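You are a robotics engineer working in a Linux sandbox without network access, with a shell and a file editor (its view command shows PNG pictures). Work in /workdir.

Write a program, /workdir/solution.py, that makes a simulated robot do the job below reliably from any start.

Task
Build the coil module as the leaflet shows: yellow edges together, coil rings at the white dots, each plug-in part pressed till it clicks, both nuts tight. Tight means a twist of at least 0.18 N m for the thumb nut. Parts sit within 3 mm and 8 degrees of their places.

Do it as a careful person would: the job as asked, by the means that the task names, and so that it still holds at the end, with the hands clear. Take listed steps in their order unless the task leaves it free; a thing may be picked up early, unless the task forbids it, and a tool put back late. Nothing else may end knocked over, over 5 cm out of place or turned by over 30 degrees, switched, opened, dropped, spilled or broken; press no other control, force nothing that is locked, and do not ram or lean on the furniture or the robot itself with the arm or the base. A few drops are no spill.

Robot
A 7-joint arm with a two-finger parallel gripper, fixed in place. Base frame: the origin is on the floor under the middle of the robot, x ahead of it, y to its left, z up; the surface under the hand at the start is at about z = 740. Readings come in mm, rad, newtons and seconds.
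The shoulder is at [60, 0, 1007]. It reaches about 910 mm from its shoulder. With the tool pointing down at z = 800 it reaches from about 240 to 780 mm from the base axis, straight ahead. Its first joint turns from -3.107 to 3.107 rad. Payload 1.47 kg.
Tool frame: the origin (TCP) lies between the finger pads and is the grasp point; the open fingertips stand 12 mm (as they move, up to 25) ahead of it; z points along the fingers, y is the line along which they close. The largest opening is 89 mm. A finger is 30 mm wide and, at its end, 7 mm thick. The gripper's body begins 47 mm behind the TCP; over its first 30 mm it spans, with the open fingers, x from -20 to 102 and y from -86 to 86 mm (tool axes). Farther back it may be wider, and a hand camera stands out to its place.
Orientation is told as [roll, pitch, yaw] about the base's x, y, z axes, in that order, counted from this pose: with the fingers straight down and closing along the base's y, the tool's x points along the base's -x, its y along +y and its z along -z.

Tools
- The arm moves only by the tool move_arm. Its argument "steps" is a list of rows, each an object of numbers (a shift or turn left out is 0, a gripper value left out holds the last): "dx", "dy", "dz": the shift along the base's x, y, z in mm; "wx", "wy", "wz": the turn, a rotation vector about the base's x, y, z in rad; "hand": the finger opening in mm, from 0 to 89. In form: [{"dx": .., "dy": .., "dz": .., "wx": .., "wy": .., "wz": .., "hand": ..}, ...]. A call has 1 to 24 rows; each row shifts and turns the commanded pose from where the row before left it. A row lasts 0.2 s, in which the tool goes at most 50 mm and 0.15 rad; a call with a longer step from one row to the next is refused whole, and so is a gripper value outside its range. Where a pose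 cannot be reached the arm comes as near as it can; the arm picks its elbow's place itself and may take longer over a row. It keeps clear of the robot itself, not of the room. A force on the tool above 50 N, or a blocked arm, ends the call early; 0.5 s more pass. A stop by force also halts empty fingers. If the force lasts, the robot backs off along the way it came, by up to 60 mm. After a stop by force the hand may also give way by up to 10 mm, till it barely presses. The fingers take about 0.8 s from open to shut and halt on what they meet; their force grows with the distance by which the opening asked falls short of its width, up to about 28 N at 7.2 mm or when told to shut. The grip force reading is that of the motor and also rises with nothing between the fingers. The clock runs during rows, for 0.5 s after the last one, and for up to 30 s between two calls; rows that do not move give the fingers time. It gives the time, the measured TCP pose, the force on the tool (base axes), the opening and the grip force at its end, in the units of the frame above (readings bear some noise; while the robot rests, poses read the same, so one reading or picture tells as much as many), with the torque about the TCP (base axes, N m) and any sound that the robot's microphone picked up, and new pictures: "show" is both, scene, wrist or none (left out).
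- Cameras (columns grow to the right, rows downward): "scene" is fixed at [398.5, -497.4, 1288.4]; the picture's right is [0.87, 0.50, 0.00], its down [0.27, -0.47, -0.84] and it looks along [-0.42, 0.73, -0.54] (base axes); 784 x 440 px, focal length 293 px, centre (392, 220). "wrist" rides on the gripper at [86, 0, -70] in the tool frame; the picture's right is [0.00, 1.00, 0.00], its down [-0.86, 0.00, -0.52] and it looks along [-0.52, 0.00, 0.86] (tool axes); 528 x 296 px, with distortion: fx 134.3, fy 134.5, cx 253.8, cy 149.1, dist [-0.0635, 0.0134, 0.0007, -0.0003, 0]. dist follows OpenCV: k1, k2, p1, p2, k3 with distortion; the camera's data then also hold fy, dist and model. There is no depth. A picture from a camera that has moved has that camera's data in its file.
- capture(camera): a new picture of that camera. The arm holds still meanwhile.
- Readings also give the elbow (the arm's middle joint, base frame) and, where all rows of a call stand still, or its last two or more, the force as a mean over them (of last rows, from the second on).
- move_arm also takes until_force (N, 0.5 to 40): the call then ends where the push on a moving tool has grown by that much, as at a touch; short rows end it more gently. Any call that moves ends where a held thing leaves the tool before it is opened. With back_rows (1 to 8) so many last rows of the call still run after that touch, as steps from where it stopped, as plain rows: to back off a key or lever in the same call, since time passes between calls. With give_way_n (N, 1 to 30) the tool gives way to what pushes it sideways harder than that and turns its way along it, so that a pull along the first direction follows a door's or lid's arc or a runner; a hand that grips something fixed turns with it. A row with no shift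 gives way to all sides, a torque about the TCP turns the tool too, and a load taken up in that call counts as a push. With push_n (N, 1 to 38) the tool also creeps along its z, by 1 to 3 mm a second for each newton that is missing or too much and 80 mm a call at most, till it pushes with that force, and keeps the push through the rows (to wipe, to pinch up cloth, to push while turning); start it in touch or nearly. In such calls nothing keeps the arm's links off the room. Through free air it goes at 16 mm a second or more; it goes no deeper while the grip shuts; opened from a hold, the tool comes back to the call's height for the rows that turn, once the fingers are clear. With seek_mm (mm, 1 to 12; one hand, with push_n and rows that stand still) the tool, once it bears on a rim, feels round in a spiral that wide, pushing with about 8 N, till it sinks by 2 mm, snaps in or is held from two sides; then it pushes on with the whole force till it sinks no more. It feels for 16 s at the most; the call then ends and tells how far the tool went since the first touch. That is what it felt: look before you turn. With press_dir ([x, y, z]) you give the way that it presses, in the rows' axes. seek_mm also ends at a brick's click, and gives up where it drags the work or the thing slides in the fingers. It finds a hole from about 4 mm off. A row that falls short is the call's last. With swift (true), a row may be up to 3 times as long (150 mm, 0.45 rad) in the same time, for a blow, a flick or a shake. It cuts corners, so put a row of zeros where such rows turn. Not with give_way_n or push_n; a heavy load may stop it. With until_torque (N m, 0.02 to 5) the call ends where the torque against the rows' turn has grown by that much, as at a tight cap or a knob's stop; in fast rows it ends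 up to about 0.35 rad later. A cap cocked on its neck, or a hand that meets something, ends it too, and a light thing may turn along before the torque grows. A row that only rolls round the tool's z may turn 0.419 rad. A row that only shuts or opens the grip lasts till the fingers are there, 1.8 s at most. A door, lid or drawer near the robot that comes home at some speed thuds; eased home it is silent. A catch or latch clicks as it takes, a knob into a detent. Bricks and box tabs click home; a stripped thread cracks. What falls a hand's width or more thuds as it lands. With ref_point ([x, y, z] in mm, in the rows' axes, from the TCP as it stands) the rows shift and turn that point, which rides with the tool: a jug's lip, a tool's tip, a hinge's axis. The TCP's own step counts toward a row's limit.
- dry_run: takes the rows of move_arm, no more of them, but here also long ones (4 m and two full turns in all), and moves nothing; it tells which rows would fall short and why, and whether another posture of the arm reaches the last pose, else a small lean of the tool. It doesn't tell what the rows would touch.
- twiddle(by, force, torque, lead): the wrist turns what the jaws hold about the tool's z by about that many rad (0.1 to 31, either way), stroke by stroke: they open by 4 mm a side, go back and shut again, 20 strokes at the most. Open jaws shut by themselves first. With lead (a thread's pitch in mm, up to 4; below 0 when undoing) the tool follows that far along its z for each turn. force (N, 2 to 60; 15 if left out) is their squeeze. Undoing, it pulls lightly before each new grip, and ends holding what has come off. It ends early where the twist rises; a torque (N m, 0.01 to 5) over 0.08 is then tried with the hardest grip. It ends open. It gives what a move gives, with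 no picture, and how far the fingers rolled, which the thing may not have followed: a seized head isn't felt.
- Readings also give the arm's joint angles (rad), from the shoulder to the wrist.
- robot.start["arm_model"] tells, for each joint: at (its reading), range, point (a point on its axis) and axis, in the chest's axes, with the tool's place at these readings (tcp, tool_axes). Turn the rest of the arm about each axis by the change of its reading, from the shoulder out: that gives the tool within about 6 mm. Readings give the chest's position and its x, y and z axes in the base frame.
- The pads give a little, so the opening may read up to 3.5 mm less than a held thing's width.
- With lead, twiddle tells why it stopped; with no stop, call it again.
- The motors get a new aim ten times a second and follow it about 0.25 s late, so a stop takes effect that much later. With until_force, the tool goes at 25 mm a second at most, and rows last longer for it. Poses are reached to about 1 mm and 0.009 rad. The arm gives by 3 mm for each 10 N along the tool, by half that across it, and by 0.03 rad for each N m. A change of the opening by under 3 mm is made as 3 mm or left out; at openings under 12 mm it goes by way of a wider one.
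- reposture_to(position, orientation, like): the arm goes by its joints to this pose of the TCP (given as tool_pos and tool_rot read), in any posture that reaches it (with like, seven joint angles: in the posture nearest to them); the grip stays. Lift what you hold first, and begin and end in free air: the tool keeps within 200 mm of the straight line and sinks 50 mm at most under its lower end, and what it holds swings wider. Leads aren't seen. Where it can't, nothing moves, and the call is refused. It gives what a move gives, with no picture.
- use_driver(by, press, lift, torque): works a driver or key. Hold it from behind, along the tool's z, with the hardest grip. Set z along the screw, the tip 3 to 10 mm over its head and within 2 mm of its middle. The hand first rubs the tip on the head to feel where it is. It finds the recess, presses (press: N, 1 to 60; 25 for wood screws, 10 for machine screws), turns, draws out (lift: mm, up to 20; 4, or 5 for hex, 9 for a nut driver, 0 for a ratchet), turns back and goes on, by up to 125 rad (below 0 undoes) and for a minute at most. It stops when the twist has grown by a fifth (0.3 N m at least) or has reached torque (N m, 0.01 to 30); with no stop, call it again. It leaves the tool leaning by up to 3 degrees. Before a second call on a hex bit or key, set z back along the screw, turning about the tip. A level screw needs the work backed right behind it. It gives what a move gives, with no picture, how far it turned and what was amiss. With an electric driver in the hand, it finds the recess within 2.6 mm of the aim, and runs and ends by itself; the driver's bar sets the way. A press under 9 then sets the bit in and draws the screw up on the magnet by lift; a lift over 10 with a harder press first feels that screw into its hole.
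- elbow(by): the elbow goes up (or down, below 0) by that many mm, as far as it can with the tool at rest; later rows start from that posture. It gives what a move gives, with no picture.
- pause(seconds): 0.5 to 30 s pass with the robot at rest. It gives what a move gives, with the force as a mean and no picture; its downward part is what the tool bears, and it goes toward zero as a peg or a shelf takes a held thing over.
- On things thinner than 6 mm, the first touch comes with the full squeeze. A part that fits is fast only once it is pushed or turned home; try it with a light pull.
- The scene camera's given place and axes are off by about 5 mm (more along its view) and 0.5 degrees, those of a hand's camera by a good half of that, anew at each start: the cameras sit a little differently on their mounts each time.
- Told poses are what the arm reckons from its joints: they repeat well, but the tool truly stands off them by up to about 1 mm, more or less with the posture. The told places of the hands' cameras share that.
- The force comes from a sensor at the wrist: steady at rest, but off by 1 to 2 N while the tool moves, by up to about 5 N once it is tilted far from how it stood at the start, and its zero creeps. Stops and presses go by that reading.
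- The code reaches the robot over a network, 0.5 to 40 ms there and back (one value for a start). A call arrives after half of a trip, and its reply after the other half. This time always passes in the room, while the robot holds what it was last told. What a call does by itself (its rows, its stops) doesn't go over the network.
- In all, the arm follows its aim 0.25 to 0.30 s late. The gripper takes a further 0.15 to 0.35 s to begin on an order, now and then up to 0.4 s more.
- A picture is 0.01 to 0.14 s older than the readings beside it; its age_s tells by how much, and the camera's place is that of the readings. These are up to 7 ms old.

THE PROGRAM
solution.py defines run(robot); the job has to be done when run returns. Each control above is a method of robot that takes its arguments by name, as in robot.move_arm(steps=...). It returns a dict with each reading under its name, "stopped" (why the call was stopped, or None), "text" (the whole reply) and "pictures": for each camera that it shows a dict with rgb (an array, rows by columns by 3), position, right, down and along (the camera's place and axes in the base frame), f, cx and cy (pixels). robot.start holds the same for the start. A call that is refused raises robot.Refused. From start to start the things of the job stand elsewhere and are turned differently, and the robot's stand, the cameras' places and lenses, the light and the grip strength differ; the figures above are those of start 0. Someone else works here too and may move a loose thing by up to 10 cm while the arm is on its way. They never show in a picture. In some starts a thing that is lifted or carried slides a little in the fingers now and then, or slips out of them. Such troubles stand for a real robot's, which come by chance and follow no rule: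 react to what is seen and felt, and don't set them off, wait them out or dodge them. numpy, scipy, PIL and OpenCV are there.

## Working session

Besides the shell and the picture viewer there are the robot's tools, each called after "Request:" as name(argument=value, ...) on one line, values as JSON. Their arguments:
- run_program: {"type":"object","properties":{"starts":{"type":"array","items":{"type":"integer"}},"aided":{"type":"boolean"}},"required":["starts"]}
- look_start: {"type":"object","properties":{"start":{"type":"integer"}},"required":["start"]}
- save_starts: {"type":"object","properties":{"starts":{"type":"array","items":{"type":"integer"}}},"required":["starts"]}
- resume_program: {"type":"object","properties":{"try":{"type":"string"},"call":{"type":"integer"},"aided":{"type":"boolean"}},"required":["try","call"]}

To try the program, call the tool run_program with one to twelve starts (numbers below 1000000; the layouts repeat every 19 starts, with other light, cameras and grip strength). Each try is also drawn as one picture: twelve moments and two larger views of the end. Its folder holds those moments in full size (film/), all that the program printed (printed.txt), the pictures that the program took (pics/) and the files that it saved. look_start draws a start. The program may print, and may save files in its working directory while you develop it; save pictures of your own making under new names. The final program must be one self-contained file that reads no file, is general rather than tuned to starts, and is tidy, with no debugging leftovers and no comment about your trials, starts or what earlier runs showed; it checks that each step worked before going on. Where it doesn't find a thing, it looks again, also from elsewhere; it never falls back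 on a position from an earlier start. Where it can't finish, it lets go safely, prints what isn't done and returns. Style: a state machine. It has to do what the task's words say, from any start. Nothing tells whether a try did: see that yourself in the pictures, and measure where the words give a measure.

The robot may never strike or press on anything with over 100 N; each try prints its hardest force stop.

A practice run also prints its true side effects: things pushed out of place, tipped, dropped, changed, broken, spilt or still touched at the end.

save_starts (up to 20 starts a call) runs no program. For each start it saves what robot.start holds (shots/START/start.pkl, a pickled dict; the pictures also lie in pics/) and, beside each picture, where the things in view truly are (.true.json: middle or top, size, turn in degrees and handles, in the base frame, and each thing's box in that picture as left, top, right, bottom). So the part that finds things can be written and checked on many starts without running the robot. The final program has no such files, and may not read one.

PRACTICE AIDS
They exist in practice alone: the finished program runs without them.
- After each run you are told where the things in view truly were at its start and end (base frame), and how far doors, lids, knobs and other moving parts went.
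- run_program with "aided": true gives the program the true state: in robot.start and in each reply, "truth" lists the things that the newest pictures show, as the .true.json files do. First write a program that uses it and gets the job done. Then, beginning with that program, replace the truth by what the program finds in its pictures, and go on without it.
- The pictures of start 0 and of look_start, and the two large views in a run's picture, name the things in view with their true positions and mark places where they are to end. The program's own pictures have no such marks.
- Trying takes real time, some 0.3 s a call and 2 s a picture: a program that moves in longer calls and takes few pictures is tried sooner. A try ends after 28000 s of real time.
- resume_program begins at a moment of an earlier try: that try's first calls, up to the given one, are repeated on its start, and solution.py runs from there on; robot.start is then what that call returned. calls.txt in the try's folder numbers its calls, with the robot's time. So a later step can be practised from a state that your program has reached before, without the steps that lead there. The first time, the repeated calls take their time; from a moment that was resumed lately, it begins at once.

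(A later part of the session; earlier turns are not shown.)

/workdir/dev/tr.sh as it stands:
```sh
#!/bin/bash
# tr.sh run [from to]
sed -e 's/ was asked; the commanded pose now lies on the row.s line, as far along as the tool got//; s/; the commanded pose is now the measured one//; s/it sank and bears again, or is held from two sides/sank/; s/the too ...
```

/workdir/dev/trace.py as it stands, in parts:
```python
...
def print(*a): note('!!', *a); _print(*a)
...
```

```bash
cd /workdir; cat /tmp/sim1.txt; ls runs/022_start6; cat runs/022_start6/printed.txt | tail; cat runs/022_start6/trace.txt; tail -3 runs/022_start6/calls.txt; free -m
```

```text
7 49s leaflet 57 chassis 67 board 60 tray 57 holder 57 rack 56 cover 48 cover r 41 | slee 58,57 capa 60,55 rela 67,46 term 62 fuse 63 nut 73,72 coil 54,53,50,50,48,48,45,45
   err  missing {} nut tilt [4, 0]
1 42s leaflet 48 chassis 59 board 55 tray 58 holder 59 rack 57 cover 48 cover r 42 | slee 60,54 capa 61,55 rela 55,51 term 57 fuse 39 nut 69,46 coil 52,50,50,49,46,44,40,38
   err  missing {} nut tilt [0, 24]
16 82s leaflet 43 chassis 65 board 64 tray 61 holder 57 rack 50 cover 48 cover r 42 | slee 61,55 capa 58,57 rela 67,62 term 60 fuse 57,53 nut 57,48 coil 50,48,44,40,39,39,38,35
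   err  missing {'fuse': -1} nut tilt [44, 169]
9 230s leaflet 43 chassis 65 board 63 tray 62 holder 60 rack 54 cover 50 cover r 46 | slee 61,58 capa 65,55 rela 70,68 term 65 fuse 63 nut 73,72 coil 52,52,51,51,47,43,43,38,36
   err  missing {'coil': -1} nut tilt [0, 0]
0 52s leaflet 40 chassis 59 board 64 tray 65 holder 61 rack 56 cover 47 cover r 47 | slee 63,58 capa 62,61 rela 65,60 term 61 fuse 63,54 nut 73,72 coil 54,51,51,49,48,48,46,43
   err  missing {'fuse': -1} nut tilt [0, 0]
2 46s leaflet 45 chassis 69 board 60 tray 60 holder 60 rack 58 cover 38 cover r 47 | slee 64,59 capa 60,56 rela 64,59 term 57 fuse 64 nut 75,72 coil 51,50,48,48,47,47,47,45,34
   err  cove 10 missing {'coil': -1} nut tilt [0, 0]
3 43s leaflet 45 chassis 63 board 64 tray 55 holder 59 rack 53 cover 43 cover r 50 | slee 62,57 capa 60,55 rela 69,54 term 61 fuse 60,38 nut 74,68 coil 49,49,48,43,43,43,41,37,30
   err  missing {'fuse': -1, 'coil': -1} nut tilt [0, 0]
11 49s leaflet 51 chassis 60 board 57 tray 62 holder 56 rack 62 cover 58 cover r 45 | slee 69,66 capa 63,50 rela 64,63 term 64,44 fuse 64,39 nut 75,62 coil 54,53,51,51,50,49,49,46
   err  missing {'terminal': -1, 'fuse': -1} nut tilt [0, 2]
13 42s leaflet 57 chassis 68 board 63 tray 63 holder 61 rack 56 cover 45 cover r 52 | slee 60,56 capa 60,59 rela 68,60 term 63 fuse 61 nut 74,74 coil 53,47,46,46,46,44,40,39
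   err  missing {} nut tilt [0, 0]
18 43s leaflet 51 chassis 60 board 60 tray 52 holder 53 rack 50 cover 48 cover r 37 | slee 52,52 capa 59,39 rela 56,54 term 55 fuse 53 nut 67,66 coil 46,44,43,43,42,41,41
   err  coil 101 rela 4 capa 8 missing {'coil': 1} nut tilt [0, 0]
7 32 moves 149s scoi w7 o19/19 60>38 c3.7 | scoi w7 o19/19 54>30 c3.5 | 
   !!STUCK capacitor [([194.0, 226.0, 8.0], 89)]
 | srel w29 o37/41 36>30 c3.8 | 
   !!STUCK relay [([216.0, 58.0, 17.0], 0)]
 | sfus w29 o41/41 34>52 c4.4 | 
   !!STUCK nut [([6.0, 58.0, 8.0], 0)]

1 29 moves 59s scoi w7 o19/19 12>83 c5.8 | scoi w7 o19/19 39>45 c4.0 | Fcoi w7 o19/19 60>15 c3.9 | scoi w7 o19/19 9>75 c3.9 | scap w18 o26/30 40>52 c3.8 | 
   !!STUCK fuse [([453.0, 543.0, 20.0], 126)]

16 35 moves 89s scoi w7 o19/19 13>60 c5.5 | scoi w7 o19/19 43>45 c3.6 | scoi w7 o19/19 7>68 c3.8 | Frel w13 o25/25 15>15 c3.5
9 35 moves 66s scoi w7 o19/19 21>75 c4.2 | scoi w67 o72/79 10>22 c6.5 | scoi w7 o19/19 55>45 c5.1 | scoi w46 o58/58 18>0 c5.8 | scap w18 o30/30 26>22 c4.1
0 31 moves 47s Fcoi w7 o19/19 56>15 c5.4 | scoi w7 o19/19 59>38 c4.3 | ster w31 o39/43 31>60 c3.7
2 31 moves 66s Fcoi w7 o19/19 59>15 c4.3 | scoi w7 o19/19 2>83 c3.6 | sfus w29 o41/41 42>45 c4.0
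3 30 moves 53s scoi w7 o19/19 22>83 c5.1 | sfus w29 o41/41 58>30 c3.5
11 33 moves 67s scoi w7 o19/19 15>75 c3.8 | scoi w7 o19/19 21>68 c3.6 | scap w18 o26/30 15>75 c3.6 | scap w18 o26/30 33>60 c4.4 | srel w29 o41/41 31>52 c3.6
13 32 moves 63s scoi w7 o15/19 20>60 c4.5 | scoi w7 o15/19 17>68 c4.6 | scoi w7 o19/19 16>83 c3.7 | scoi w7 o19/19 9>83 c4.0 | scap w18 o26/30 60>30 c4.3 | ster w31 o43/43 54>38 c3.7 | sfus w29 o37/41 27>60 c3.8
18 30 moves 109s Fcoi w7 o19/19 60>15 c4.6 | scoi w7 o19/19 17>15 c3.5 | 
   !!STUCK coil []
 | scap w18 o30/30 60>30 c3.8 | srel w34 o42/46 9>37 c4.4 | ster w31 o43/43 39>52 c4.1
calls.txt
film
film.png
log.pkl
pics
printed.txt
solution.py
trace.txt
[0 t=0 r=0] survey
58 69.3 s capture
59 71.4 s move_arm
60 71.4 s capture
               total        used        free      shared  buff/cache   available
Mem:            3984         274        3787          13          94        3710
Swap:              0           0           0
```

View /workdir/runs/022_start8/film.png

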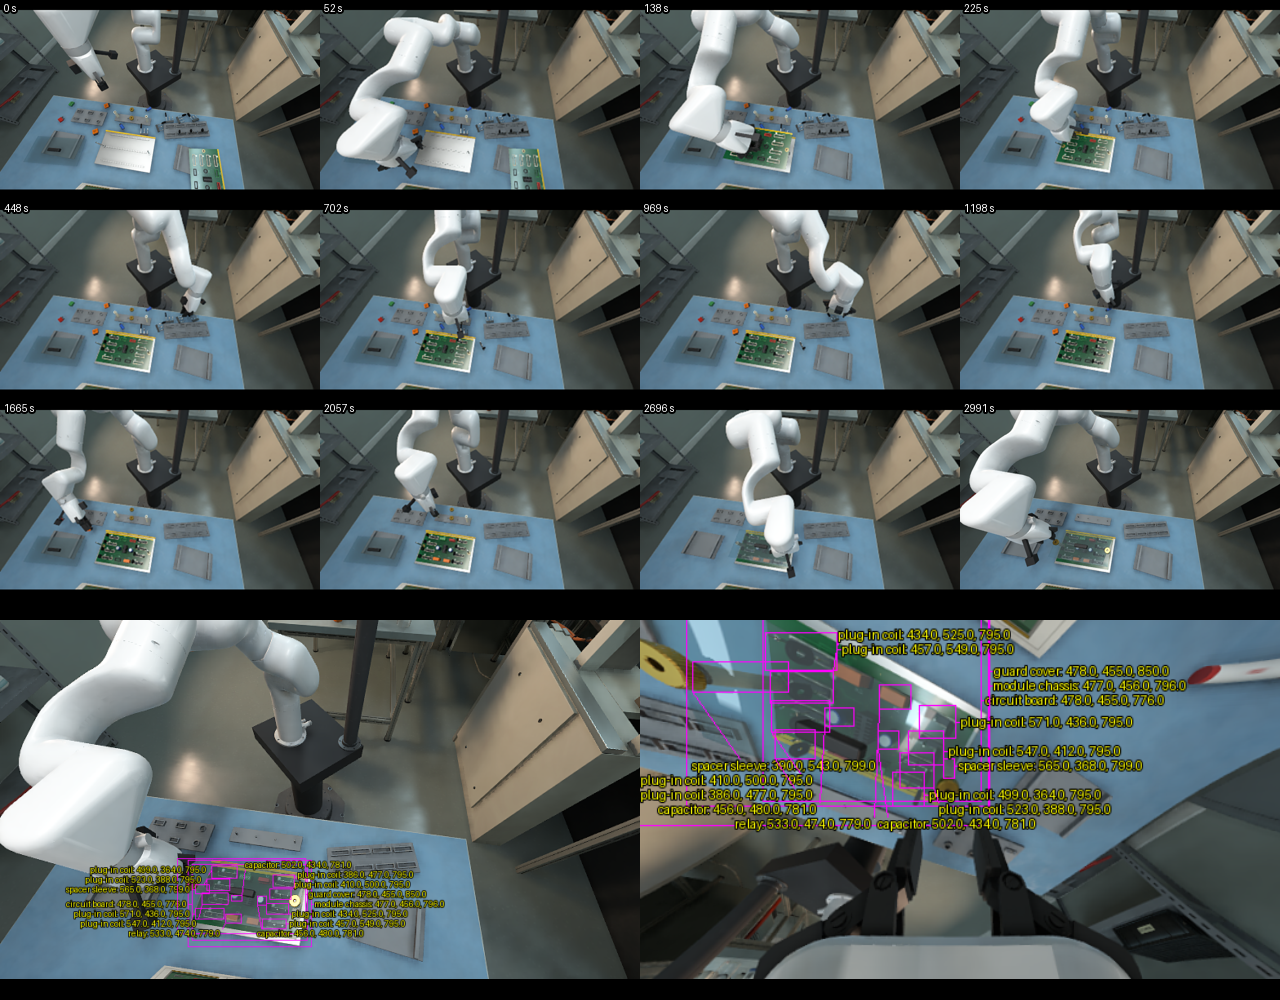

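```bash
cd /workdir && for s in 8 9 10; do python - <<EOF
import re,collections
L=[re.match(r'\[(\d+) t=(\d+) r=(\d+)\] (\w+)',l) for l in open('runs/022_start$s/trace.txt')];L=[m.groups() for m in L if m]
A=collections.defaultdict(lambda:[0,0,0,0])
for a,b in zip(L,L[1:]):
    x=A[a[3]];x[0]+=1;x[1]+=int(b[0])-int(a[0]);x[2]+=int(b[1])-int(a[1]);x[3]+=int(b[2])-int(a[2])
print($s,L[-1]);print('  ',' '.join('%s n%d c%d t%d r%d;'%(k,*v) for k,v in A.items() if v[3]>20))
EOF
done; dmesg 2>/dev/null | tail -3; nproc; cat /sys/fs/cgroup/memory.max /sys/fs/cgroup/cpu.max /sys/fs/cgroup/memory.events 2>/dev/null; du -sh runs
```

```text
8 ('1177', '2989', '5279', 'finish')
   survey n1 c61 t73 r362; find_module n3 c20 t51 r59; inspect n25 c292 t658 r744; plan n36 c0 t0 r102; pick n36 c326 t836 r773; carry n40 c276 t528 r869; thread n7 c45 t110 r368; verify n6 c19 t29 r44; plug n14 c57 t171 r374; set_down n16 c56 t105 r118; screw n2 c15 t406 r1435;
9 ('1180', '2677', '3787', 'pick')
   survey n1 c58 t69 r368; find_module n2 c13 t34 r34; inspect n30 c325 t746 r830; plan n40 c0 t0 r130; pick n39 c367 t930 r864; carry n40 c258 t498 r828; thread n3 c12 t32 r55; look_under n1 c11 t26 r28; plug n17 c64 t218 r479; set_down n17 c56 t104 r125; recover n7 c10 t15 r31;
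10 ('1550', '3684', '6475', 'try_again')
   survey n4 c240 t360 r788; find_module n10 c74 t260 r239; inspect n30 c324 t762 r822; plan n35 c0 t0 r86; pick n35 c326 t815 r752; carry n51 c354 t577 r1094; thread n6 c33 t156 r471; verify n5 c15 t23 r30; look_under n1 c9 t22 r23; plug n14 c58 t183 r420; set_down n14 c62 t99 r134; try_again n15 c15 t21 r73; screw n16 c36 t399 r1537;
2
2.5G	runs
```

```bash
cd /workdir && W=170 dev/tr.sh 022_start8 | grep -v "module by\|seating" | awk '/sleeve/ {f=1} f' | tail -120
```

```text
    sleeve 0.68 at [423.9 260.4 788.1] tilt 0 TO [ 0.1  1.6 -0.1]
    FIT sleeve w15 o27/27 lean 0>0 c0.0 hold [ 0.   0.  72.5]
      930 {'uf': 6} F[-0.1 -0.8  0. ] gap 26.8   
      931 0.0 F[ 0.  -0.9  0. ] gap 14.7   
      in_hand [-0.1 -0.  -0.8] [ 0.  -0.2 -0. ] TO(tool) [0.3 0.1 0.8] tilt 0/0
[940 t=2101 r=3007] thread
      941 {'uf': 5} F[-0.1 -0.5  0.3] gap 14.7 left 95.5 off [0.3 0.8]  #3: touch 
      942 {'uf': 5} F[ 0.  -0.8  0.3] gap 14.7 left 95.4 off [0.  0.3]  #3: touch 
      943 {'push_n': 8, 'seek_mm': 4} F[ 0.  -0.7 -0.2] gap 14.7 left 15.9 off [-2.8 -1.3]   went [-2.0, -2.6, -79.7]
      944 {'uf': 5} F[-2.4 -3.3  1.6] gap 14.7 left 3.8 off [-1.9 -0.9]  #5: touch 
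      945 27.0 F[-0.2 -0.5 -0.1] gap 26.8 left 3.6 off [-0.6 -0.5]   
[960 t=2152 r=3102] inspect
    sleeve 0.68 at [297.  387.5 788.2] tilt 0 TO [ 0.   1.5 -0.2]
    FIT sleeve w15 o27/23 lean 0>0 c0.2 hold [ 0.   0.  72.5]
      975 {'uf': 6} F[-0.2 -0.6 -0.2] gap 26.4   
      976 0.0 F[-0.1 -0.7 -0.1] gap 14.7   
      in_hand [ 0.1  0.  -1.4] [ 0.   0.2 -0. ] TO(tool) [0.4 0.6 1.8] tilt 0/0
[985 t=2215 r=3178] thread
      986 {'uf': 5} F[-0.1 -0.8  0. ] gap 14.7 left 2.1 off [0.4 0.1]   
      987 {'uf': 5} F[-0.4 -0.9  0.6] gap 14.7 left 1.8 off [0.9 0.4]  #2: touch 
      988 23.0 F[-0.4 -0.9 -0.1] gap 22.9 left 1.8 off [0.6 0.2]   
[990 t=2226 r=3191] inspect
    cover 0.57 at [772.4 240.6 772.8] tilt 0 TO [-0.4  1.4 -0.8]
    FIT cover w60 o72/72 lean 15>15 c1.7 hold [ 0.  -3.5 27.9]
      1005 {'uf': 6} F[-0.2 -0.7  0.1] gap 71.5   
      1006 0.0 F[-0.5 -1.   0. ] gap 60.1   
      in_hand [-0.1 -0.  -0.1] [ 0.   0.6 -0. ] TO(tool) [ 1.2 -1.4  1.1] tilt 0/0
[1016 t=2286 r=3250] thread
      1017 {'uf': 5} F[-0.1 -0.5  0. ] gap 60.1 left 4.3 off [0.2 0.6]  #7: touch 
      1018 {'uf': 5} F[-0.4 -0.6  0.2] gap 60.1 left 4.3 off [0.4 0.3]  #3: touch 
      1019 {'push_n': 8} F[-1.7 -1.6  6. ] gap 60.1 left 4.3 off [0.4 0.6]   
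      1020 {'uf': 5} F[-0.4 -0.7  0.5] gap 60.1 left 4.3 off [0.4 0.5]  #3: touch 
      1021 {'push_n': 8} F[-2.6 -3.5  5.8] gap 60.1 left 4.1 off [0.6 0.8]   
      1022 {'uf': 5} F[-0.2 -0.5  1.1] gap 60.1 left 4.2 off [0.7 0.7]  #3: touch 
      1023 {'push_n': 8} F[-2.3 -3.2  6.4] gap 60.1 left 4.1 off [0.6 0.7]   
      1024 {'uf': 5} F[-0.5 -0.7  1.1] gap 60.1 left 4.1 off [0.7 0.7]  #3: touch 
[1024 t=2298 r=3291] try_again
      in_hand [-0.3  0.  -0.4] [ 0.  -0.4  0. ] TO(tool) [ 1.6 -1.   1.4] tilt 0/0
[1033 t=2309 r=3311] thread
      1034 {'uf': 5} F[-0.5 -0.7 -0.3] gap 60.1 left 4.4 off [-0.   0.3]  #7: touch 
      1035 {'uf': 5} F[-0.2 -0.6  0.1] gap 60.1 left 4.4 off [0.1 0.4]  #3: touch 
      1036 {'push_n': 8} F[-2.1 -3.   7.2] gap 60.1 left 4.4 off [0.2 0.5]   
      1037 {'uf': 5} F[-0.4 -0.9  0.3] gap 60.1 left 4.3 off [0.1 0.5]  #3: touch 
      1038 {'push_n': 8} F[-1.4 -1.3  5.4] gap 60.1 left 4.3 off [0.1 0.5]   
      1039 {'uf': 5} F[-0.3 -1.   1.3] gap 60.1 left 4.3 off [0.1 0.6]  #2: touch 
      1040 {'push_n': 8} F[-2.4 -3.1  6. ] gap 60.1 left 4.3 off [0.1 0.6]   
      1041 {'uf': 5} F[ 0.  -0.9  0.4] gap 60.1 left 4.3 off [0.1 0.6]  #3: touch 
[1041 t=2321 r=3377] try_again
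      in_hand [0.1 0.  0.2] [ 0. -0. -0.] TO(tool) [ 0.9 -1.2  0.4] tilt 0/0
[1050 t=2332 r=3400] thread
      1051 {'uf': 5} F[-0.3 -0.6  0. ] gap 60.1 left 4.4 off [0.2 0.5]  #7: touch 
      1052 {'uf': 5} F[-0.1 -0.7  0.2] gap 60.1 left 4.4 off [0.1 0.5]  #3: touch 
      1053 {'push_n': 8} F[-1.3 -1.2  5. ] gap 60.1 left 4.4 off [0.2 0.5]   
      1054 {'uf': 5} F[-0.5 -1.2  0.6] gap 60.1 left 4.4 off [0.2 0.6]  #3: touch 
      1055 {'push_n': 8} F[-2.5 -3.2  5.9] gap 60.1 left 4.4 off [0.4 0.7]   
      1056 {'uf': 5} F[-0.2 -1.1  0.5] gap 60.1 left 4.4 off [0.2 0.6]  #3: touch 
      1057 {'push_n': 8} F[-1.7 -3.4  5.7] gap 60.1 left 4.4 off [0.3 0.7]   
      1058 {'uf': 5} F[-0.6 -1.1  0.5] gap 60.1 left 4.4 off [0.3 0.7]  #2: touch 
[1058 t=2344 r=3458] try_again
!! try_again: the cover does not go in
[1059 t=2345 r=3462] recover
      in_hand [-0.4  0.   0.1] [-0.   0.1 -0. ] TO(tool) [ 1.3 -0.1  0.6] tilt 0/0
[1064 t=2355 r=3475] set_down
      1065 {'uf': 3} F[-0.2 -0.7 -1.3] gap 60.1 left -0.4 off [ 1.  -0.4]  #10: touch 
      1066 72.0 F[-0.2 -0.7  0.1] gap 71.5 left -0.3 off [ 1.1 -0.3]   
[1067 t=2361 r=3481] find_module
[1074 t=2378 r=3503] inspect
    cover 0.56 at [774.6 240.  772.7] tilt 1 TO [-0.6  2.  -0.7]
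    FIT cover w60 o72/72 lean 15>15 c2.3 hold [ 0.  -3.5 27.9]
      1089 {'uf': 6} F[-0.2 -0.7  0. ] gap 71.5   
      1090 0.0 F[-0.2 -1.1  1.9] gap 60.1   
      in_hand [-0.1 -0.  -0.2] [ 0.  -0.5  0. ] TO(tool) [0.4 0.4 0.2] tilt 0/1
[1097 t=2436 r=3573] thread
      1098 {'uf': 5} F[ 0.6 -1.6 -0.5] gap 60.1 left 17.3 off [ 0.6 -0. ]  #4: touch 
      1099 {'uf': 5} F[ 0.2 -0.6 -2.3] gap 60.1 left 14.3 off [-0.2  0. ]  #4: touch 
      1100 {'uf': 5} F[ 1.7  1.  -2. ] gap 60.1 left 4.1 off [-0.1  0.7]  #5: touch 
      1101 {'uf': 5} F[ 0.1 -1.2  0.1] gap 60.1 left 2.5 off [0.3 0.7]  #3: touch 
      1102 {'push_n': 8, 'seek_mm': 2} F[0.7 3.1 5.5] gap 60.1 left 1.0 off [0.9 0.3]   went [0.4, 0.1, -1.6]
      1103 72.0 F[ 0.3 -1.  -0.4] gap 71.5 left 1.0 off [0.8 0.2]   
[1105 t=2465 r=3689] inspect
    nut 0.73 at [364.1 317.1 758. ] tilt 2 TO [134.9  46.9  37. ]
    FIT nut w26 o38/38 lean 2>0 c0.0 hold [ 0.   0.  28.2]
      1123 {'uf': 6} F[-0.2 -0.8 -0.2] gap 38.1   
      1124 0.0 F[-0.2 -0.9 -0.1] gap 25.5   
      in_hand [-0.2 -0.   0.1] [ 0.   0.6 -0. ]
[1133 t=2529 r=3771] screw
      1134 {'uf': 3} F[-0.3 -0.1 -1.5] gap 25.3 left 5.4 off [0.1 0.3]  #8: touch 
      1135 {'push_n': 6} F[-4.  -4.4  7.4] gap 25.3 left 5.4 off [0.1 0.3]   
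      1136 {'by': 25, 'lead': 1.0, 'torque': 0.27} F[-0.2 -0.8 -0.4] gap 38.5 left 4.4 off [0.5 1.1]   moment: [0.1, -0.05, 0.02] | fingers rolled: 18.326 | strokes: 7
      1137 {'by': 25, 'lead': 1.0, 'torque': 0.27} F[-0.4 -1.1 -0.5] gap 38.5 left 3.7 off [0.1 0.1]   moment: [0.15, -0.08, 0.04] | fingers rolled: 15.708 | strokes: 6
      1138 {'by': 25, 'lead': 1.0, 'torque': 0.27} F[-0.5 -0.9 -0.7] gap 38.7 left 3.7 off [0.1 0.5]  the twist at the wrist rose to the torque asked for moment: [0.11, -
      1139 38.0 F[-0.5 -1.  -0.6] gap 38.7 left 3.7 off [0.1 0.5]   
[1141 t=2699 r=4194] inspect
    nut 0.78 at [332.9 263.  747.7] tilt 0 TO [166.1 101.   47.3]
    FIT nut w26 o38/38 lean 0>0 c0.2 hold [ 0.   0.  28.2]
      1158 {'uf': 6} F[-0.6 -1.1 -0.8] gap 38.5   
      1159 0.0 F[-0.4 -1.1 -0.3] gap 25.3   
      in_hand [-0.1  0.   0.4] [ 0.   1.2 -0. ]
[1168 t=2753 r=4263] screw
      1169 {'uf': 3} F[ 0.1 -0.7 -2.4] gap 25.3 left 4.8 off [0.3 0.1]  #8: touch 
      1170 {'push_n': 6} F[-4.7 -4.4  7.5] gap 25.3 left 4.8 off [0.3 0.1]   
      1171 {'by': 25, 'lead': 1.0, 'torque': 0.27} F[-0.3 -1.  -0.8] gap 38.5 left 4.8 off [1.8 1.3]   moment: [0.1, -0.08, 0.03] | fingers rolled: 18.85 | strokes: 7
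      1172 {'by': 25, 'lead': 1.0, 'torque': 0.27} F[-0.4 -1.3 -0.4] gap 38.5 left 4.0 off [0.6 0.5]   moment: [0.15, -0.1, 0.04] | fingers rolled: 15.708 | strokes: 6
      1173 {'by': 25, 'lead': 1.0, 'torque': 0.27} F[-0.6 -1.3 -0.7] gap 38.5 left 3.8 off [-0.4 -0.9]   moment: [0.16, -0.12, 0.03] | fingers rolled: 8.308 | strokes: 10
      1174 {'by': 25, 'lead': 1.0, 'torque': 0.27} F[-0.7 -1.  -0.9] gap 38.5 left 3.7 off [-0.3 -0.7]  the twist at the wrist rose to the torque asked for moment: [0.1, 
      1175 38.0 F[-0.6 -1.1 -0.7] gap 38.5 left 3.7 off [-0.3 -0.8]   
[1177 t=2989 r=5279] finish
!! The coil module is built.
END ['board', 'coil', 'coil', 'coil', 'coil', 'coil', 'coil', 'coil', 'coil', 'capacitor', 'capacitor', 'relay', 'relay', 'terminal', 'fuse', 'sleeve', 'sleeve', 'cover',
```

```bash
cd /workdir && W=175 dev/tr.sh 022_start10 | grep -v "module by" | awk '/sleeve/ {f=1} f' | head -135
```

```text
    sleeve 0.68 at [334.  319.  787.5] tilt 0 TO [0.  0.  0.5]
    FIT sleeve w15 o27/27 lean 0>0 c0.1 hold [ 0. -8. 71.]
      834 {'uf': 6} F[-1.2  0.5 -1.4] gap 26.4   
      835 0.0 F[-1.   0.5 -1.5] gap 14.8   
      in_hand [0.1 0.  0.1] [0.  0.2 0. ] TO(tool) [-0.3 -0.1 -0. ] tilt 0/0
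[844 t=1856 r=2706] thread
      845 {'uf': 5} F[-0.9  0.4 -1.6] gap 14.8 left 93.0 off [-0.4  0.1]  #4: touch 
      846 {'uf': 5} F[-3.   0.2 -2.2] gap 14.8 left 53.8 off [-0.9  0.1]  #12: touch 
      847 {'uf': 5} F[-2.6 -0.5 -1.3] gap 14.8 left 54.0 off [-0.9 -0. ]  #2: touch 
      848 {'push_n': 8, 'seek_mm': 4} F[-1.7 -0.3  2.6] gap 14.4 left 2.9 off [-1.6 -0.1]   went [-1.2, -0.4, -0.4]
      849 {'uf': 5} F[-0.8  0.7 -1.1] gap 14.4 left 2.9 off [-1.5 -0.9]  #3: touch 
      850 27.0 F[-0.8  0.5 -1.4] gap 26.4 left 1.6 off [-3.3 -2. ]   
      seating 6.5 0.35
      seating 3.0 0.19
!! verify: the sleeve is not seen in its place
[862 t=1914 r=2833] recover
      863 87.6 F[-1.   0.7 -1.1] gap 87.6   
[864 t=1918 r=2836] inspect
!! the sleeve is not where it was
    sleeve 1.00 at [319.4 574.3 799. ] tilt 0 TO [-3.4 -2.3  0. ]
[874 t=1941 r=2860] find_module
[880 t=1959 r=2877] inspect
    sleeve 0.64 at [189.9 426.6 787.4] tilt 0 TO [ 0.1 -0.6  0.6]
    FIT sleeve w15 o27/27 lean 0>0 c0.0 hold [ 0.  -4.  72.5]
      896 {'uf': 6} F[-0.8  0.4 -1.2] gap 26.8   
      897 0.0 F[-0.7  0.3 -0.9] gap 14.8   
      in_hand [ 0.3 -0.   0. ] [ 0.   0.3 -0. ] TO(tool) [-0.   0.1 -0.7] tilt 0/0
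[906 t=2019 r=2948] thread
      907 {'uf': 5} F[-0.8  0.7 -0.5] gap 14.8 left 76.4 off [0.6 0.3]  #8: touch 
      908 {'uf': 5} F[-0.7  1.  -0.7] gap 14.8 left 76.5 off [0.2 0.5]  #3: touch 
      909 {'push_n': 8, 'seek_mm': 4} F[2.7 1.8 6.9] gap 14.4 left 74.7 off [-0.6  0. ]   went [-1.8, -1.8, -1.6]
      910 {'uf': 5} F[-0.6  0.6 -0.8] gap 14.4 left 74.7 off [-0.6  0.1]  #3: touch 
      911 {'push_n': 8, 'seek_mm': 4} F[ 4.  -3.6  5.8] gap 14.4 left 73.6 off [-1.3  0.7]   went [-2.2, 0.0, -1.2]
      912 {'uf': 5} F[ 0.3  0.7 -1.7] gap 14.4 left 73.4 off [-0.3  0.6]  #3: touch 
      913 {'push_n': 8, 'seek_mm': 4} F[1.7 4.9 6.9] gap 14.4 left 72.5 off [-0.9 -2.1]   went [-0.9, -4.7, -0.9]
      914 {'uf': 5} F[-0.1  0.8 -0.5] gap 14.4 left 72.6 off [-1.1 -2.1]  #2: touch 
[914 t=2080 r=3160] try_again
      in_hand [0.1 0.  0.5] [-0.   0.1  0. ] TO(tool) [ 0.1  0.4 -5.8] tilt 4/0
!! carry: the module is not where it was
[918 t=2085 r=3169] recover
      in_hand [0.1 0.  0.3] [-0.   0.2  0. ] TO(tool) [-0.2  0.1 -5.3] tilt 4/0
[923 t=2093 r=3181] set_down
      924 {'uf': 3} F[-1.   0.  -0.9] gap 14.4 left 12.9 off [-0.3 -0. ]  #3: touch 
      925 27.0 F[-0.9  0.4 -1.4] gap 26.4 left 12.9 off [-0.3 -0. ]   
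[926 t=2098 r=3186] find_module
[932 t=2114 r=3201] inspect
!! the sleeve is not where it was
    sleeve 0.34 at [294.1 496.5 774.1] tilt 61 TO [13.9  9.5 20.9]
[944 t=2143 r=3228] inspect
    sleeve 0.35 at [313.5 576.  799. ] tilt 7 TO [ 3.5 -4.   0. ]
    FIT sleeve w15 o23/27 lean 7>0 c0.5 hold [ 0.  -2.  72.5]
      967 {'uf': 6} F[-0.4  0.7 -1.3] gap 23.2   
      968 0.0 F[-1.4 -0.2 -1.2] gap 14.4   
      in_hand [2.8 0.  0.9] [-0.   6.4 -0. ] TO(tool) [ 2.6 -0.3 -1.3] tilt 7/6
[978 t=2216 r=3313] thread
      979 {'uf': 5} F[-0.5  0.1 -1.2] gap 14.4 left 90.6 off [ 0.1 -0.8]  #4: touch 
      980 {'uf': 5} F[-0.6 -0.2 -1.6] gap 14.4 left 90.2 off [-0.2 -0.9]  #3: touch 
      981 {'push_n': 8, 'seek_mm': 4} F[-0.8  0.3 -1.7] gap 14.4 left 10.9 off [-1.  -1.5]   went [-1.2, -1.3, -79.5]
      982 {'uf': 5} F[-1.8 -2.1 -1.5] gap 14.4 left 0.6 off [-1.3 -1.4]  #5: touch 
      983 27.0 F[-0.5  0.2 -1.7] gap 26.4 left 1.5 off [ 0.1 -0.7]   
      seating -1.5 0.49
[985 t=2232 r=3358] inspect
    sleeve 0.64 at [189.8 426.9 787.4] tilt 0 TO [0.2 0.1 0.6]
    FIT sleeve w15 o27/23 lean 0>0 c0.2 hold [ 0.   0.  72.5]
      1001 {'uf': 6} F[-0.3  0.6 -1.2] gap 27.1   
      1002 0.0 F[-0.3  0.4 -1.4] gap 14.4   
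      in_hand [ 0.1 -0.  -0. ] [ 0. -0. -0.] TO(tool) [ 0.2  0.8 -1. ] tilt 0/0
[1010 t=2295 r=3444] thread
      1011 {'uf': 5} F[-0.4  0.6 -1.5] gap 14.4 left 5.5 off [-0.2  0.4]   
      1012 {'uf': 5} F[-0.3  0.4 -1. ] gap 14.4 left -0.3 off [ 0.3 -0.5]  #3: touch 
      1013 23.0 F[-0.2  0.6 -1.3] gap 23.6 left -0.3 off [ 0.5 -0.3]   
      seating -0.5 0.42
[1015 t=2307 r=3465] inspect
    cover 0.54 at [747.  380.7 771. ] tilt 1 TO [ 1.  -0.7 -0. ]
    FIT cover w16 o28/28 lean 23>23 c2.4 hold [-5.4  0.  33.3]
      1032 {'uf': 6} F[-1.1  1.1  2.3] gap 28.1   
      1033 0.0 F[-0.9  1.4  2.7] gap 16.1   
      in_hand [ 0.1  0.  -0.4] [ 0.  -0.4 -0. ] TO(tool) [ 0.3 -0.1  1.3] tilt 1/0
[1043 t=2365 r=3534] thread
      1044 {'uf': 5} F[-1.2 -0.2 -1.3] gap 16.1 left 2.2 off [ 0.3 -0.2]  #7: touch 
      1045 {'push_n': 8, 'seek_mm': 2} F[ 0.1  1.  -3. ] gap 16.1 left 2.3 off [-0.7 -0.8]  #3: sank went [-1.7, -1.2, 0.1]
      1046 28.0 F[-0.8 -0.4 -1.7] gap 27.6 left 2.4 off [-0.5 -0.8]   
      seating 3.0 0.46
[1048 t=2386 r=3617] inspect
    nut 0.79 at [320.9 240.8 747.4] tilt 0 TO [ 91.1 144.2  47.6]
    FIT nut w26 o38/38 lean 0>0 c0.5 hold [ 0.   0.  28.2]
      1066 {'uf': 6} F[-0.4  0.3 -1.4] gap 37.9   
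      1067 0.0 F[-0.3  0.4 -1.4] gap 25.6   
      in_hand [-0.1 -0.   0. ] [-0.   1.8 -0. ]
[1075 t=2448 r=3700] screw
      1076 {'uf': 3} F[-0.3  0.  -1.2] gap 25.6 left 3.7 off [-0.2 -0.3]  #8: touch 
      1077 {'push_n': 6} F[-2.2 -4.5  6.8] gap 25.6 left 3.4 off [-0.1 -0.1]   
      1078 {'by': 25, 'lead': 1.0, 'torque': 0.27} F[-0.2  0.4 -1.7] gap 37.9 left -0.8 off [0.1 0.2]   moment: [-0.07, -0.03, 0.03] | fingers rolled: 18.151 | strokes: 7
      1079 {'by': 25, 'lead': 1.0, 'torque': 0.27} F[-0.5  0.4 -0.9] gap 37.9 left -4.0 off [-0.  -0.1]   moment: [-0.06, -0.07, 0.04] | fingers rolled: 15.708 | strokes: 6
      1080 38.0 F[-0.5  0.3 -1.2] gap 37.9 left -4.0 off [-0.1  0. ]   
!! screw: the nut did not get tight
[1081 t=2580 r=4003] recover
      1082 38.0 F[-0.5  0.2 -1.3] gap 37.9   
[1083 t=2583 r=4006] inspect
!! the nut is not where it was
    nut 1.00 at [316.8 572.7 846.7] tilt 2 TO [  0.2   0.3 -47.7]
[1093 t=2609 r=4033] inspect
    nut 0.76 at [224.4 297.4 747.3] tilt 0 TO [187.6  87.6  47.7]
    FIT nut w26 o38/38 lean 0>0 c0.7 hold [ 0.   0.  28.2]
      1110 {'uf': 6} F[-0.2  0.3 -1. ] gap 37.9   
      1111 0.0 F[-0.3  0.2 -0.9] gap 25.9   
      in_hand [-0.   0.  -0.1] [0.  1.4 0. ]
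[1120 t=2663 r=4109] screw
      1121 {'uf': 3} F[-0.7  0.  -0.8] gap 25.9 left 15.9 off [-0.4 -0.2]  #2: touch 
      1122 {'push_n': 6, 'seek_mm': 3} F[ 1.1 -1.8  4.1] gap 25.9 left 15.7 off [-2.4 -2.3]   went [-2.1, -2.1, -0.3]
[1122 t=2681 r=4202] try_again
      in_hand [-0.1  0.  -0.4] [ 0.  1. -0.]
[1130 t=2692 r=4222] screw
      1131 {'uf': 3} F[-0.6 -0.1 -1. ] gap 25.9 left 15.1 off [0.9 0.4]  #4: touch 
      1132 {'push_n': 6, 'seek_mm': 3} F[ 2.2 -0.3  3.2] gap 25.9 left 14.7 off [-1.9 -1.8]   went [-2.5, -2.2, -0.4]
[1132 t=2711 r=4306] try_again
      in_hand [-0.1  0.  -0.9] [ 0.   1.6 -0. ]
[1140 t=2720 r=4329] screw
      1141 {'uf': 3} F[-0.4 -0.4 -0.8] gap 25.9 left 16.6 off [-0.3 -0.1]  #3: touch 
      1142 {'push_n': 6, 'seek_mm': 3} F[0.  1.6 3.4] gap 25.6 left 14.7 off [ 2.3 -1.4]   went [2.8, -1.4, -1.9]
[1142 t=2739 r=4418] try_again
!! try_again: the nut does not go in
[1143 t=2740 r=4421] recover
      in_hand [-0.2  0.  -1.7] [ 0.   1.6 -0. ]
[1147 t=2748 r=4433] set_down
      1148 {'uf': 3} F[-0.5  0.3 -1.2] gap 25.6 left 1.9 off [0.3 0.5]  #9: touch 
      1149 38.0 F[-0.4  0.1 -1.4] gap 38.4 left 1.9 off [0.4 0.5]   
[1150 t=2753 r=4440] find_module
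[1160 t=2773 r=4461] survey
    leaf 49 chas 35 tray 65 hold 66 rack 70 cove 50 boar 44 nut 68 boar 0 coil 0 coil 0 coil 0 coil 0 coil 0 coil 0 coil 0 coil 0 capa 0 capa 0 rela 0 rela 0 term 0 fuse 0 sle
[1218 t=2866 r=4601] find_module
[1225 t=2914 r=4639] inspect
    nut 0.77 at [225.  297.8 747.5] tilt 0 TO [187.   87.2  47.5]
    FIT nut w26 o38/38 lean 0>0 c0.7 hold [ 0.   0.  28.2]
      1243 {'uf': 6} F[-0.3  0.3 -1.6] gap 38.4   
```

View /workdir/runs/022_start10/film.png

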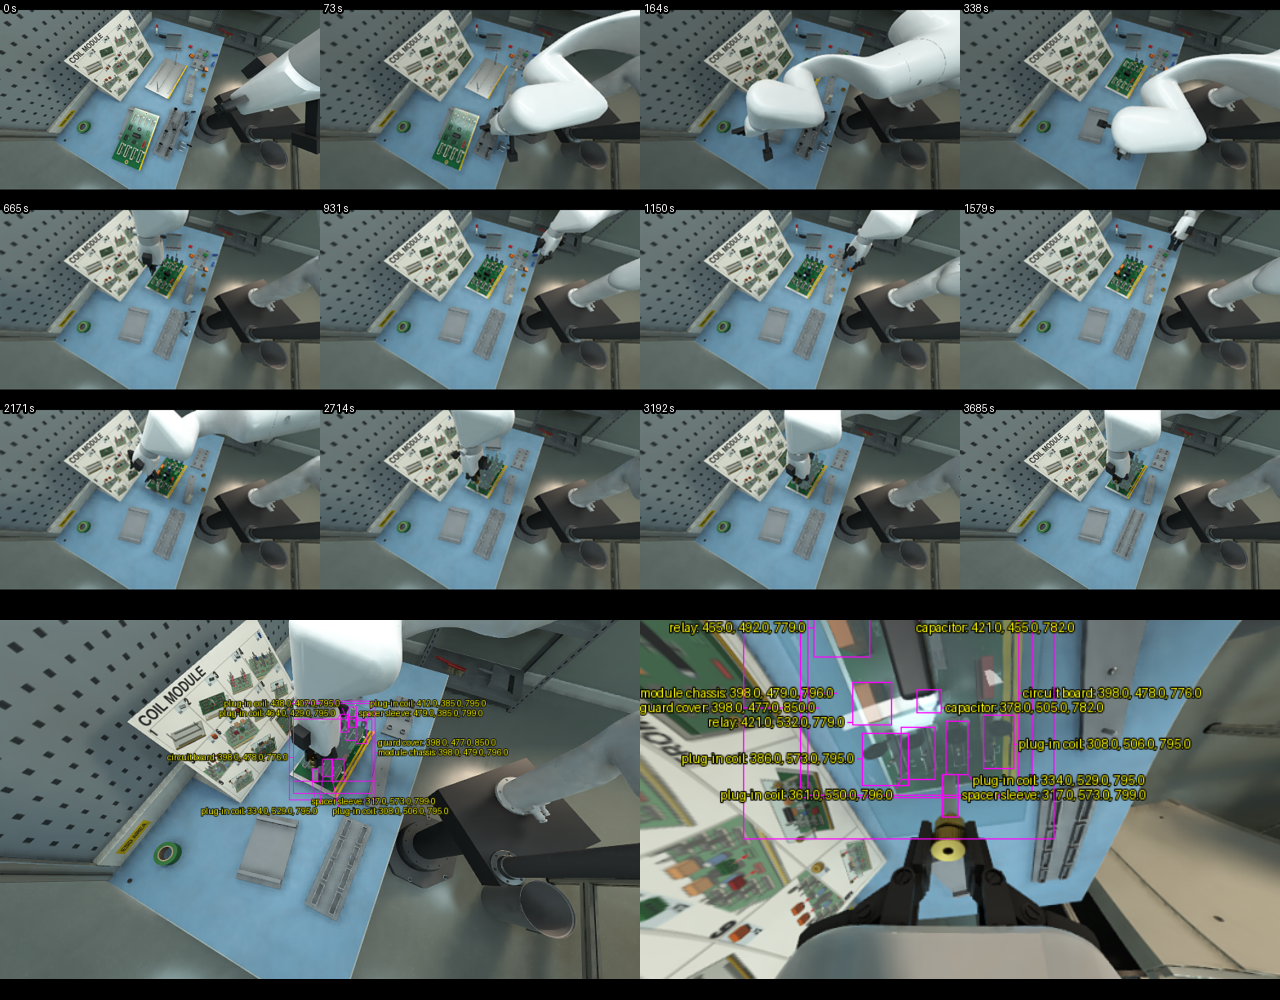

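```bash
cd /workdir && W=175 dev/tr.sh 022_start9 | awk '/sleeve/ {f=1} f' | grep -v "{'uf': 6} F.*gap [0-9.]* *$" | head -90; echo; for s in 8 10; do grep -h "module by" runs/022_start$s/trace.txt | awk '{printf "%s ", $0} END {print ""}' | sed 's/module by //g; s/  */ /g; s/board/b/g; s/chassis/\nC/g; s/ -\?0\. *\]/]/g' | tail -22 | cut -c1-150; echo; done
```

```text
    sleeve 0.68 at [361.6 339.2 787.7] tilt 0 TO [0.4 0.8 0.3]
    FIT sleeve w15 o27/27 lean 0>0 c0.0 hold [ 0.   2.  72.5]
      1050 0.0 F[0.2 0.2 0.1] gap 14.9   
      in_hand [ 0.2  0.  -0.3] [0.  0.3 0. ] TO(tool) [ 0.5  0.2 -0.1] tilt 1/0
      module by chassis 0.26 [-0.2 -0.4  1.6] -0.18
      module by chassis 0.25 [ 0.  -0.1  1.1] 0.01
[1059 t=2394 r=3414] thread
      1060 {'uf': 5} F[-0.5  3.4  1. ] gap 14.9 left 4.2 off [-0.4  0.8]   
      1061 {'uf': 5} F[0.1 3.  0.6] gap 14.9 left -2.3 off [-0.6  0.7]  #3: touch 
      1062 27.0 F[ 0.6  0.2 -0.2] gap 26.9 left -2.6 off [-0.1 -0.4]   
      seating 1.0 0.48
[1064 t=2404 r=3441] inspect
    sleeve 0.65 at [234.8 467.3 788. ] tilt 0 TO [0.2 0.7 0. ]
    FIT sleeve w15 o27/23 lean 0>0 c0.2 hold [ 0.   0.  72.5]
      1083 0.0 F[0.3 0.1 0. ] gap 14.9   
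      in_hand [0.2 0.  0.6] [ 0.   0.1 -0. ] TO(tool) [ 0.7 -0.1 -0.6] tilt 0/0
      module by chassis 0.31 [-1.4  1.4 -3.5] -0.18
      module by chassis 0.30 [ 0.3 -0.5 -0.1] -0.05
[1092 t=2470 r=3520] thread
      1093 {'uf': 5} F[ 0.5  0.1 -0.5] gap 14.9 left 4.3 off [0.  0.5]   
      1094 {'uf': 5} F[0.8 0.1 0.1] gap 14.9 left 0.6 off [0.6 1. ]  #3: touch 
      1095 23.0 F[ 0.6  0.2 -0.1] gap 22.8 left 0.6 off [-0.1  0.9]   
      seating -1.0 0.41
[1097 t=2481 r=3538] inspect
    cover 0.57 at [745.9 250.  772.9] tilt 0 TO [ 0.1 -0.  -0.9]
    FIT cover w60 o72/72 lean 7>7 c1.3 hold [ 0.   0.4 27. ]
      1112 0.0 F[ 0.7  0.7 -0.2] gap 60.0   
      1114  F[ 0.4  0.7 -0.1] gap 0.0  #10: the held thing left the tool 
!! carry: the way was blocked: stopped in row 10: the held thing left the tool
[1114 t=2522 r=3585] recover
      1115 72.0 F[ 0.7  0.4 -0.1] gap 71.5   
[1116 t=2525 r=3589] inspect
!! the cover is not where it was
    cover 0.00 at [626.7 387.8 766.8] tilt 1 TO [-60.7 -19.8  32.2]
[1128 t=2551 r=3619] inspect
    cover 0.48 at [691.  344.1 789. ] tilt 9 TO [ 1.  -0.1 15. ]
    FIT cover w60 o72/72 lean 9>8 c1.7 hold [ 0.  -0.4 27. ]
      1141 {'uf': 6} F[ 0.8 -0.2  1. ] gap 71.5  #8: touch 
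!! pick: the fingers met something over the cover
[1141 t=2583 r=3658] recover
      1142 72.0 F[ 1.8 -0.2  1.9] gap 71.5   
[1143 t=2586 r=3667] inspect
    cover 0.51 at [691.1 342.3 794.4] tilt 13 TO [0.9 1.7 8.6]
    FIT cover w60 o72/72 lean 13>15 c3.5 hold [ 0.  -0.8 27.5]
      1155 {'uf': 6} F[1.3 0.1 1.3] gap 72.0  #10: touch 
!! pick: the fingers met something over the cover
[1155 t=2619 r=3707] recover
      1156 72.0 F[2.  0.3 2. ] gap 72.0   
[1157 t=2622 r=3714] inspect
    cover 0.51 at [689.7 342.7 793.9] tilt 12 TO [1.3 0.3 9.1]
    FIT cover w60 o72/72 lean 13>15 c5.5 hold [ 0.  -0.8 27.5]
      1171 {'uf': 6} F[ 0.8 -0.3  2.1] gap 72.0  #9: touch 
!! pick: the fingers met something over the cover
[1171 t=2656 r=3754] recover
      1172 72.0 F[ 1.6 -0.2  2.6] gap 72.0   
[1173 t=2659 r=3763] inspect
    cover 0.52 at [690.5 341.2 793.9] tilt 13 TO [0.5 1.8 9.1]
    FIT cover w60 o72/72 lean 33>38 c6.5 hold [ 0.   8.4 29.2]
!! pick: the cover is not as it was seen
HALT
END ['board', 'coil', 'coil', 'coil', 'coil', 'coil', 'coil', 'coil', 'coil', 'capacitor', 'capacitor', 'relay', 'relay', 'terminal', 'fuse', 'sleeve', 'sleeve']

 
C 0.76 [ 0.1 0. -0.3] 0.00 b 0.36 [0.3 0.1 0.8] 0.24 b 0.37 [ 0. 0.4] 0.03 b 0.39 [-0.5 -0. -0.1] -0.02 b 0.35 [ 0.6 -0.2 -0.6] 0.08 b 0.37 [ 0.5 -0.4
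C 0.28 [ 2.5 3.7 -1.4] 0.32 
C 0.26 [-0.5 -0.4 -2.2] -0.28 
C 0.32 [-0.6 -5.8 3.2] -0.17 
C 0.30 [-3. 4.] -0.18 
C 0.32 [ 0.5 -0.7 -1.6] 0.11 
C 0.29 [ 0.8 -0.8 -1.8] -0.01 
C 0.30 [ 0.2 0.1 -1. ] -0.01 
C 0.27 [-0.2 -0.1 1.2] 0.00 
C 0.29 [-0.1 0.6 -1.3] -0.03 
C 0.30 [ 0.2 -0.8 0.9] 0.01 b 0.34 [-0.2 0.9 2.4] -0.02 
C 0.25 [-1.4 -0.1 -0.1] 0.18 
C 0.22 [0.1 0. 1.2] 0.06 
C 0.25 [0.9 0.3 0.1] -0.20 
C 0.26 [-0.5 -0.2 -0.7] 0.02 
C 0.27 [-0.5 0.2] 0.17 
C 0.25 [-0.2 -0.1 0.4] -0.05 

C 0.28 [0.1 0.1 0.7] 0.02 
C 0.29 [0.7 0.6 0.3] 0.07 
C 0.28 [0.9 0.5 1.5] 0.03 
C 0.29 [-0.6 -0.5 -0.6] -0.17 b 0.21 [-5.3 -5.1 -0.5] 0.25 
C 0.31 [-0.3 0.2 -0.8] 0.05 
C 0.33 [0.2 0.3 0.2] 0.02 
C 0.31 [-0.1 -0.3] -0.00 
C 0.31 [-0.2 0.5 -0.1] 0.03 
C 0.31 [ 0.1 -0.3] -0.06 
C 0.31 [-0.4 0.3 0.1] 0.03 b 0.20 [0. 0.] 0.00 b 0.20 [ 0.7 -0.6 -0.2] -0.02 
C 0.30 [ 4.5 4.3 -0.1] 0.01 
C 0.29 [0.6 0.4 0.3] -0.13 
C 0.29 [0.3 0.7 0.6] -0.24 
C 0.28 [0.8 0.4 0.2] 0.17 
C 0.27 [-1. -1.4 -0.5] 0.32 
C 0.30 [0.2 0.3 0.8] -0.10 b 0.21 [-5.2 -4.8 -0.6] -0.09 
C 0.30 [-0.2 0.5 -0.5] 0.06 
C 0.34 [-0.3 0. 0.1] 0.01 
C 0.31 [-0. -0.2 -0.3] -0.02 
C 0.34 [-0.1 0.1 0.2] 0.04 
C 0.30 [-0. -0.2 -0.5] 0.02 
C 0.33 [-0.1 0.4 0.5] 0.00 
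```

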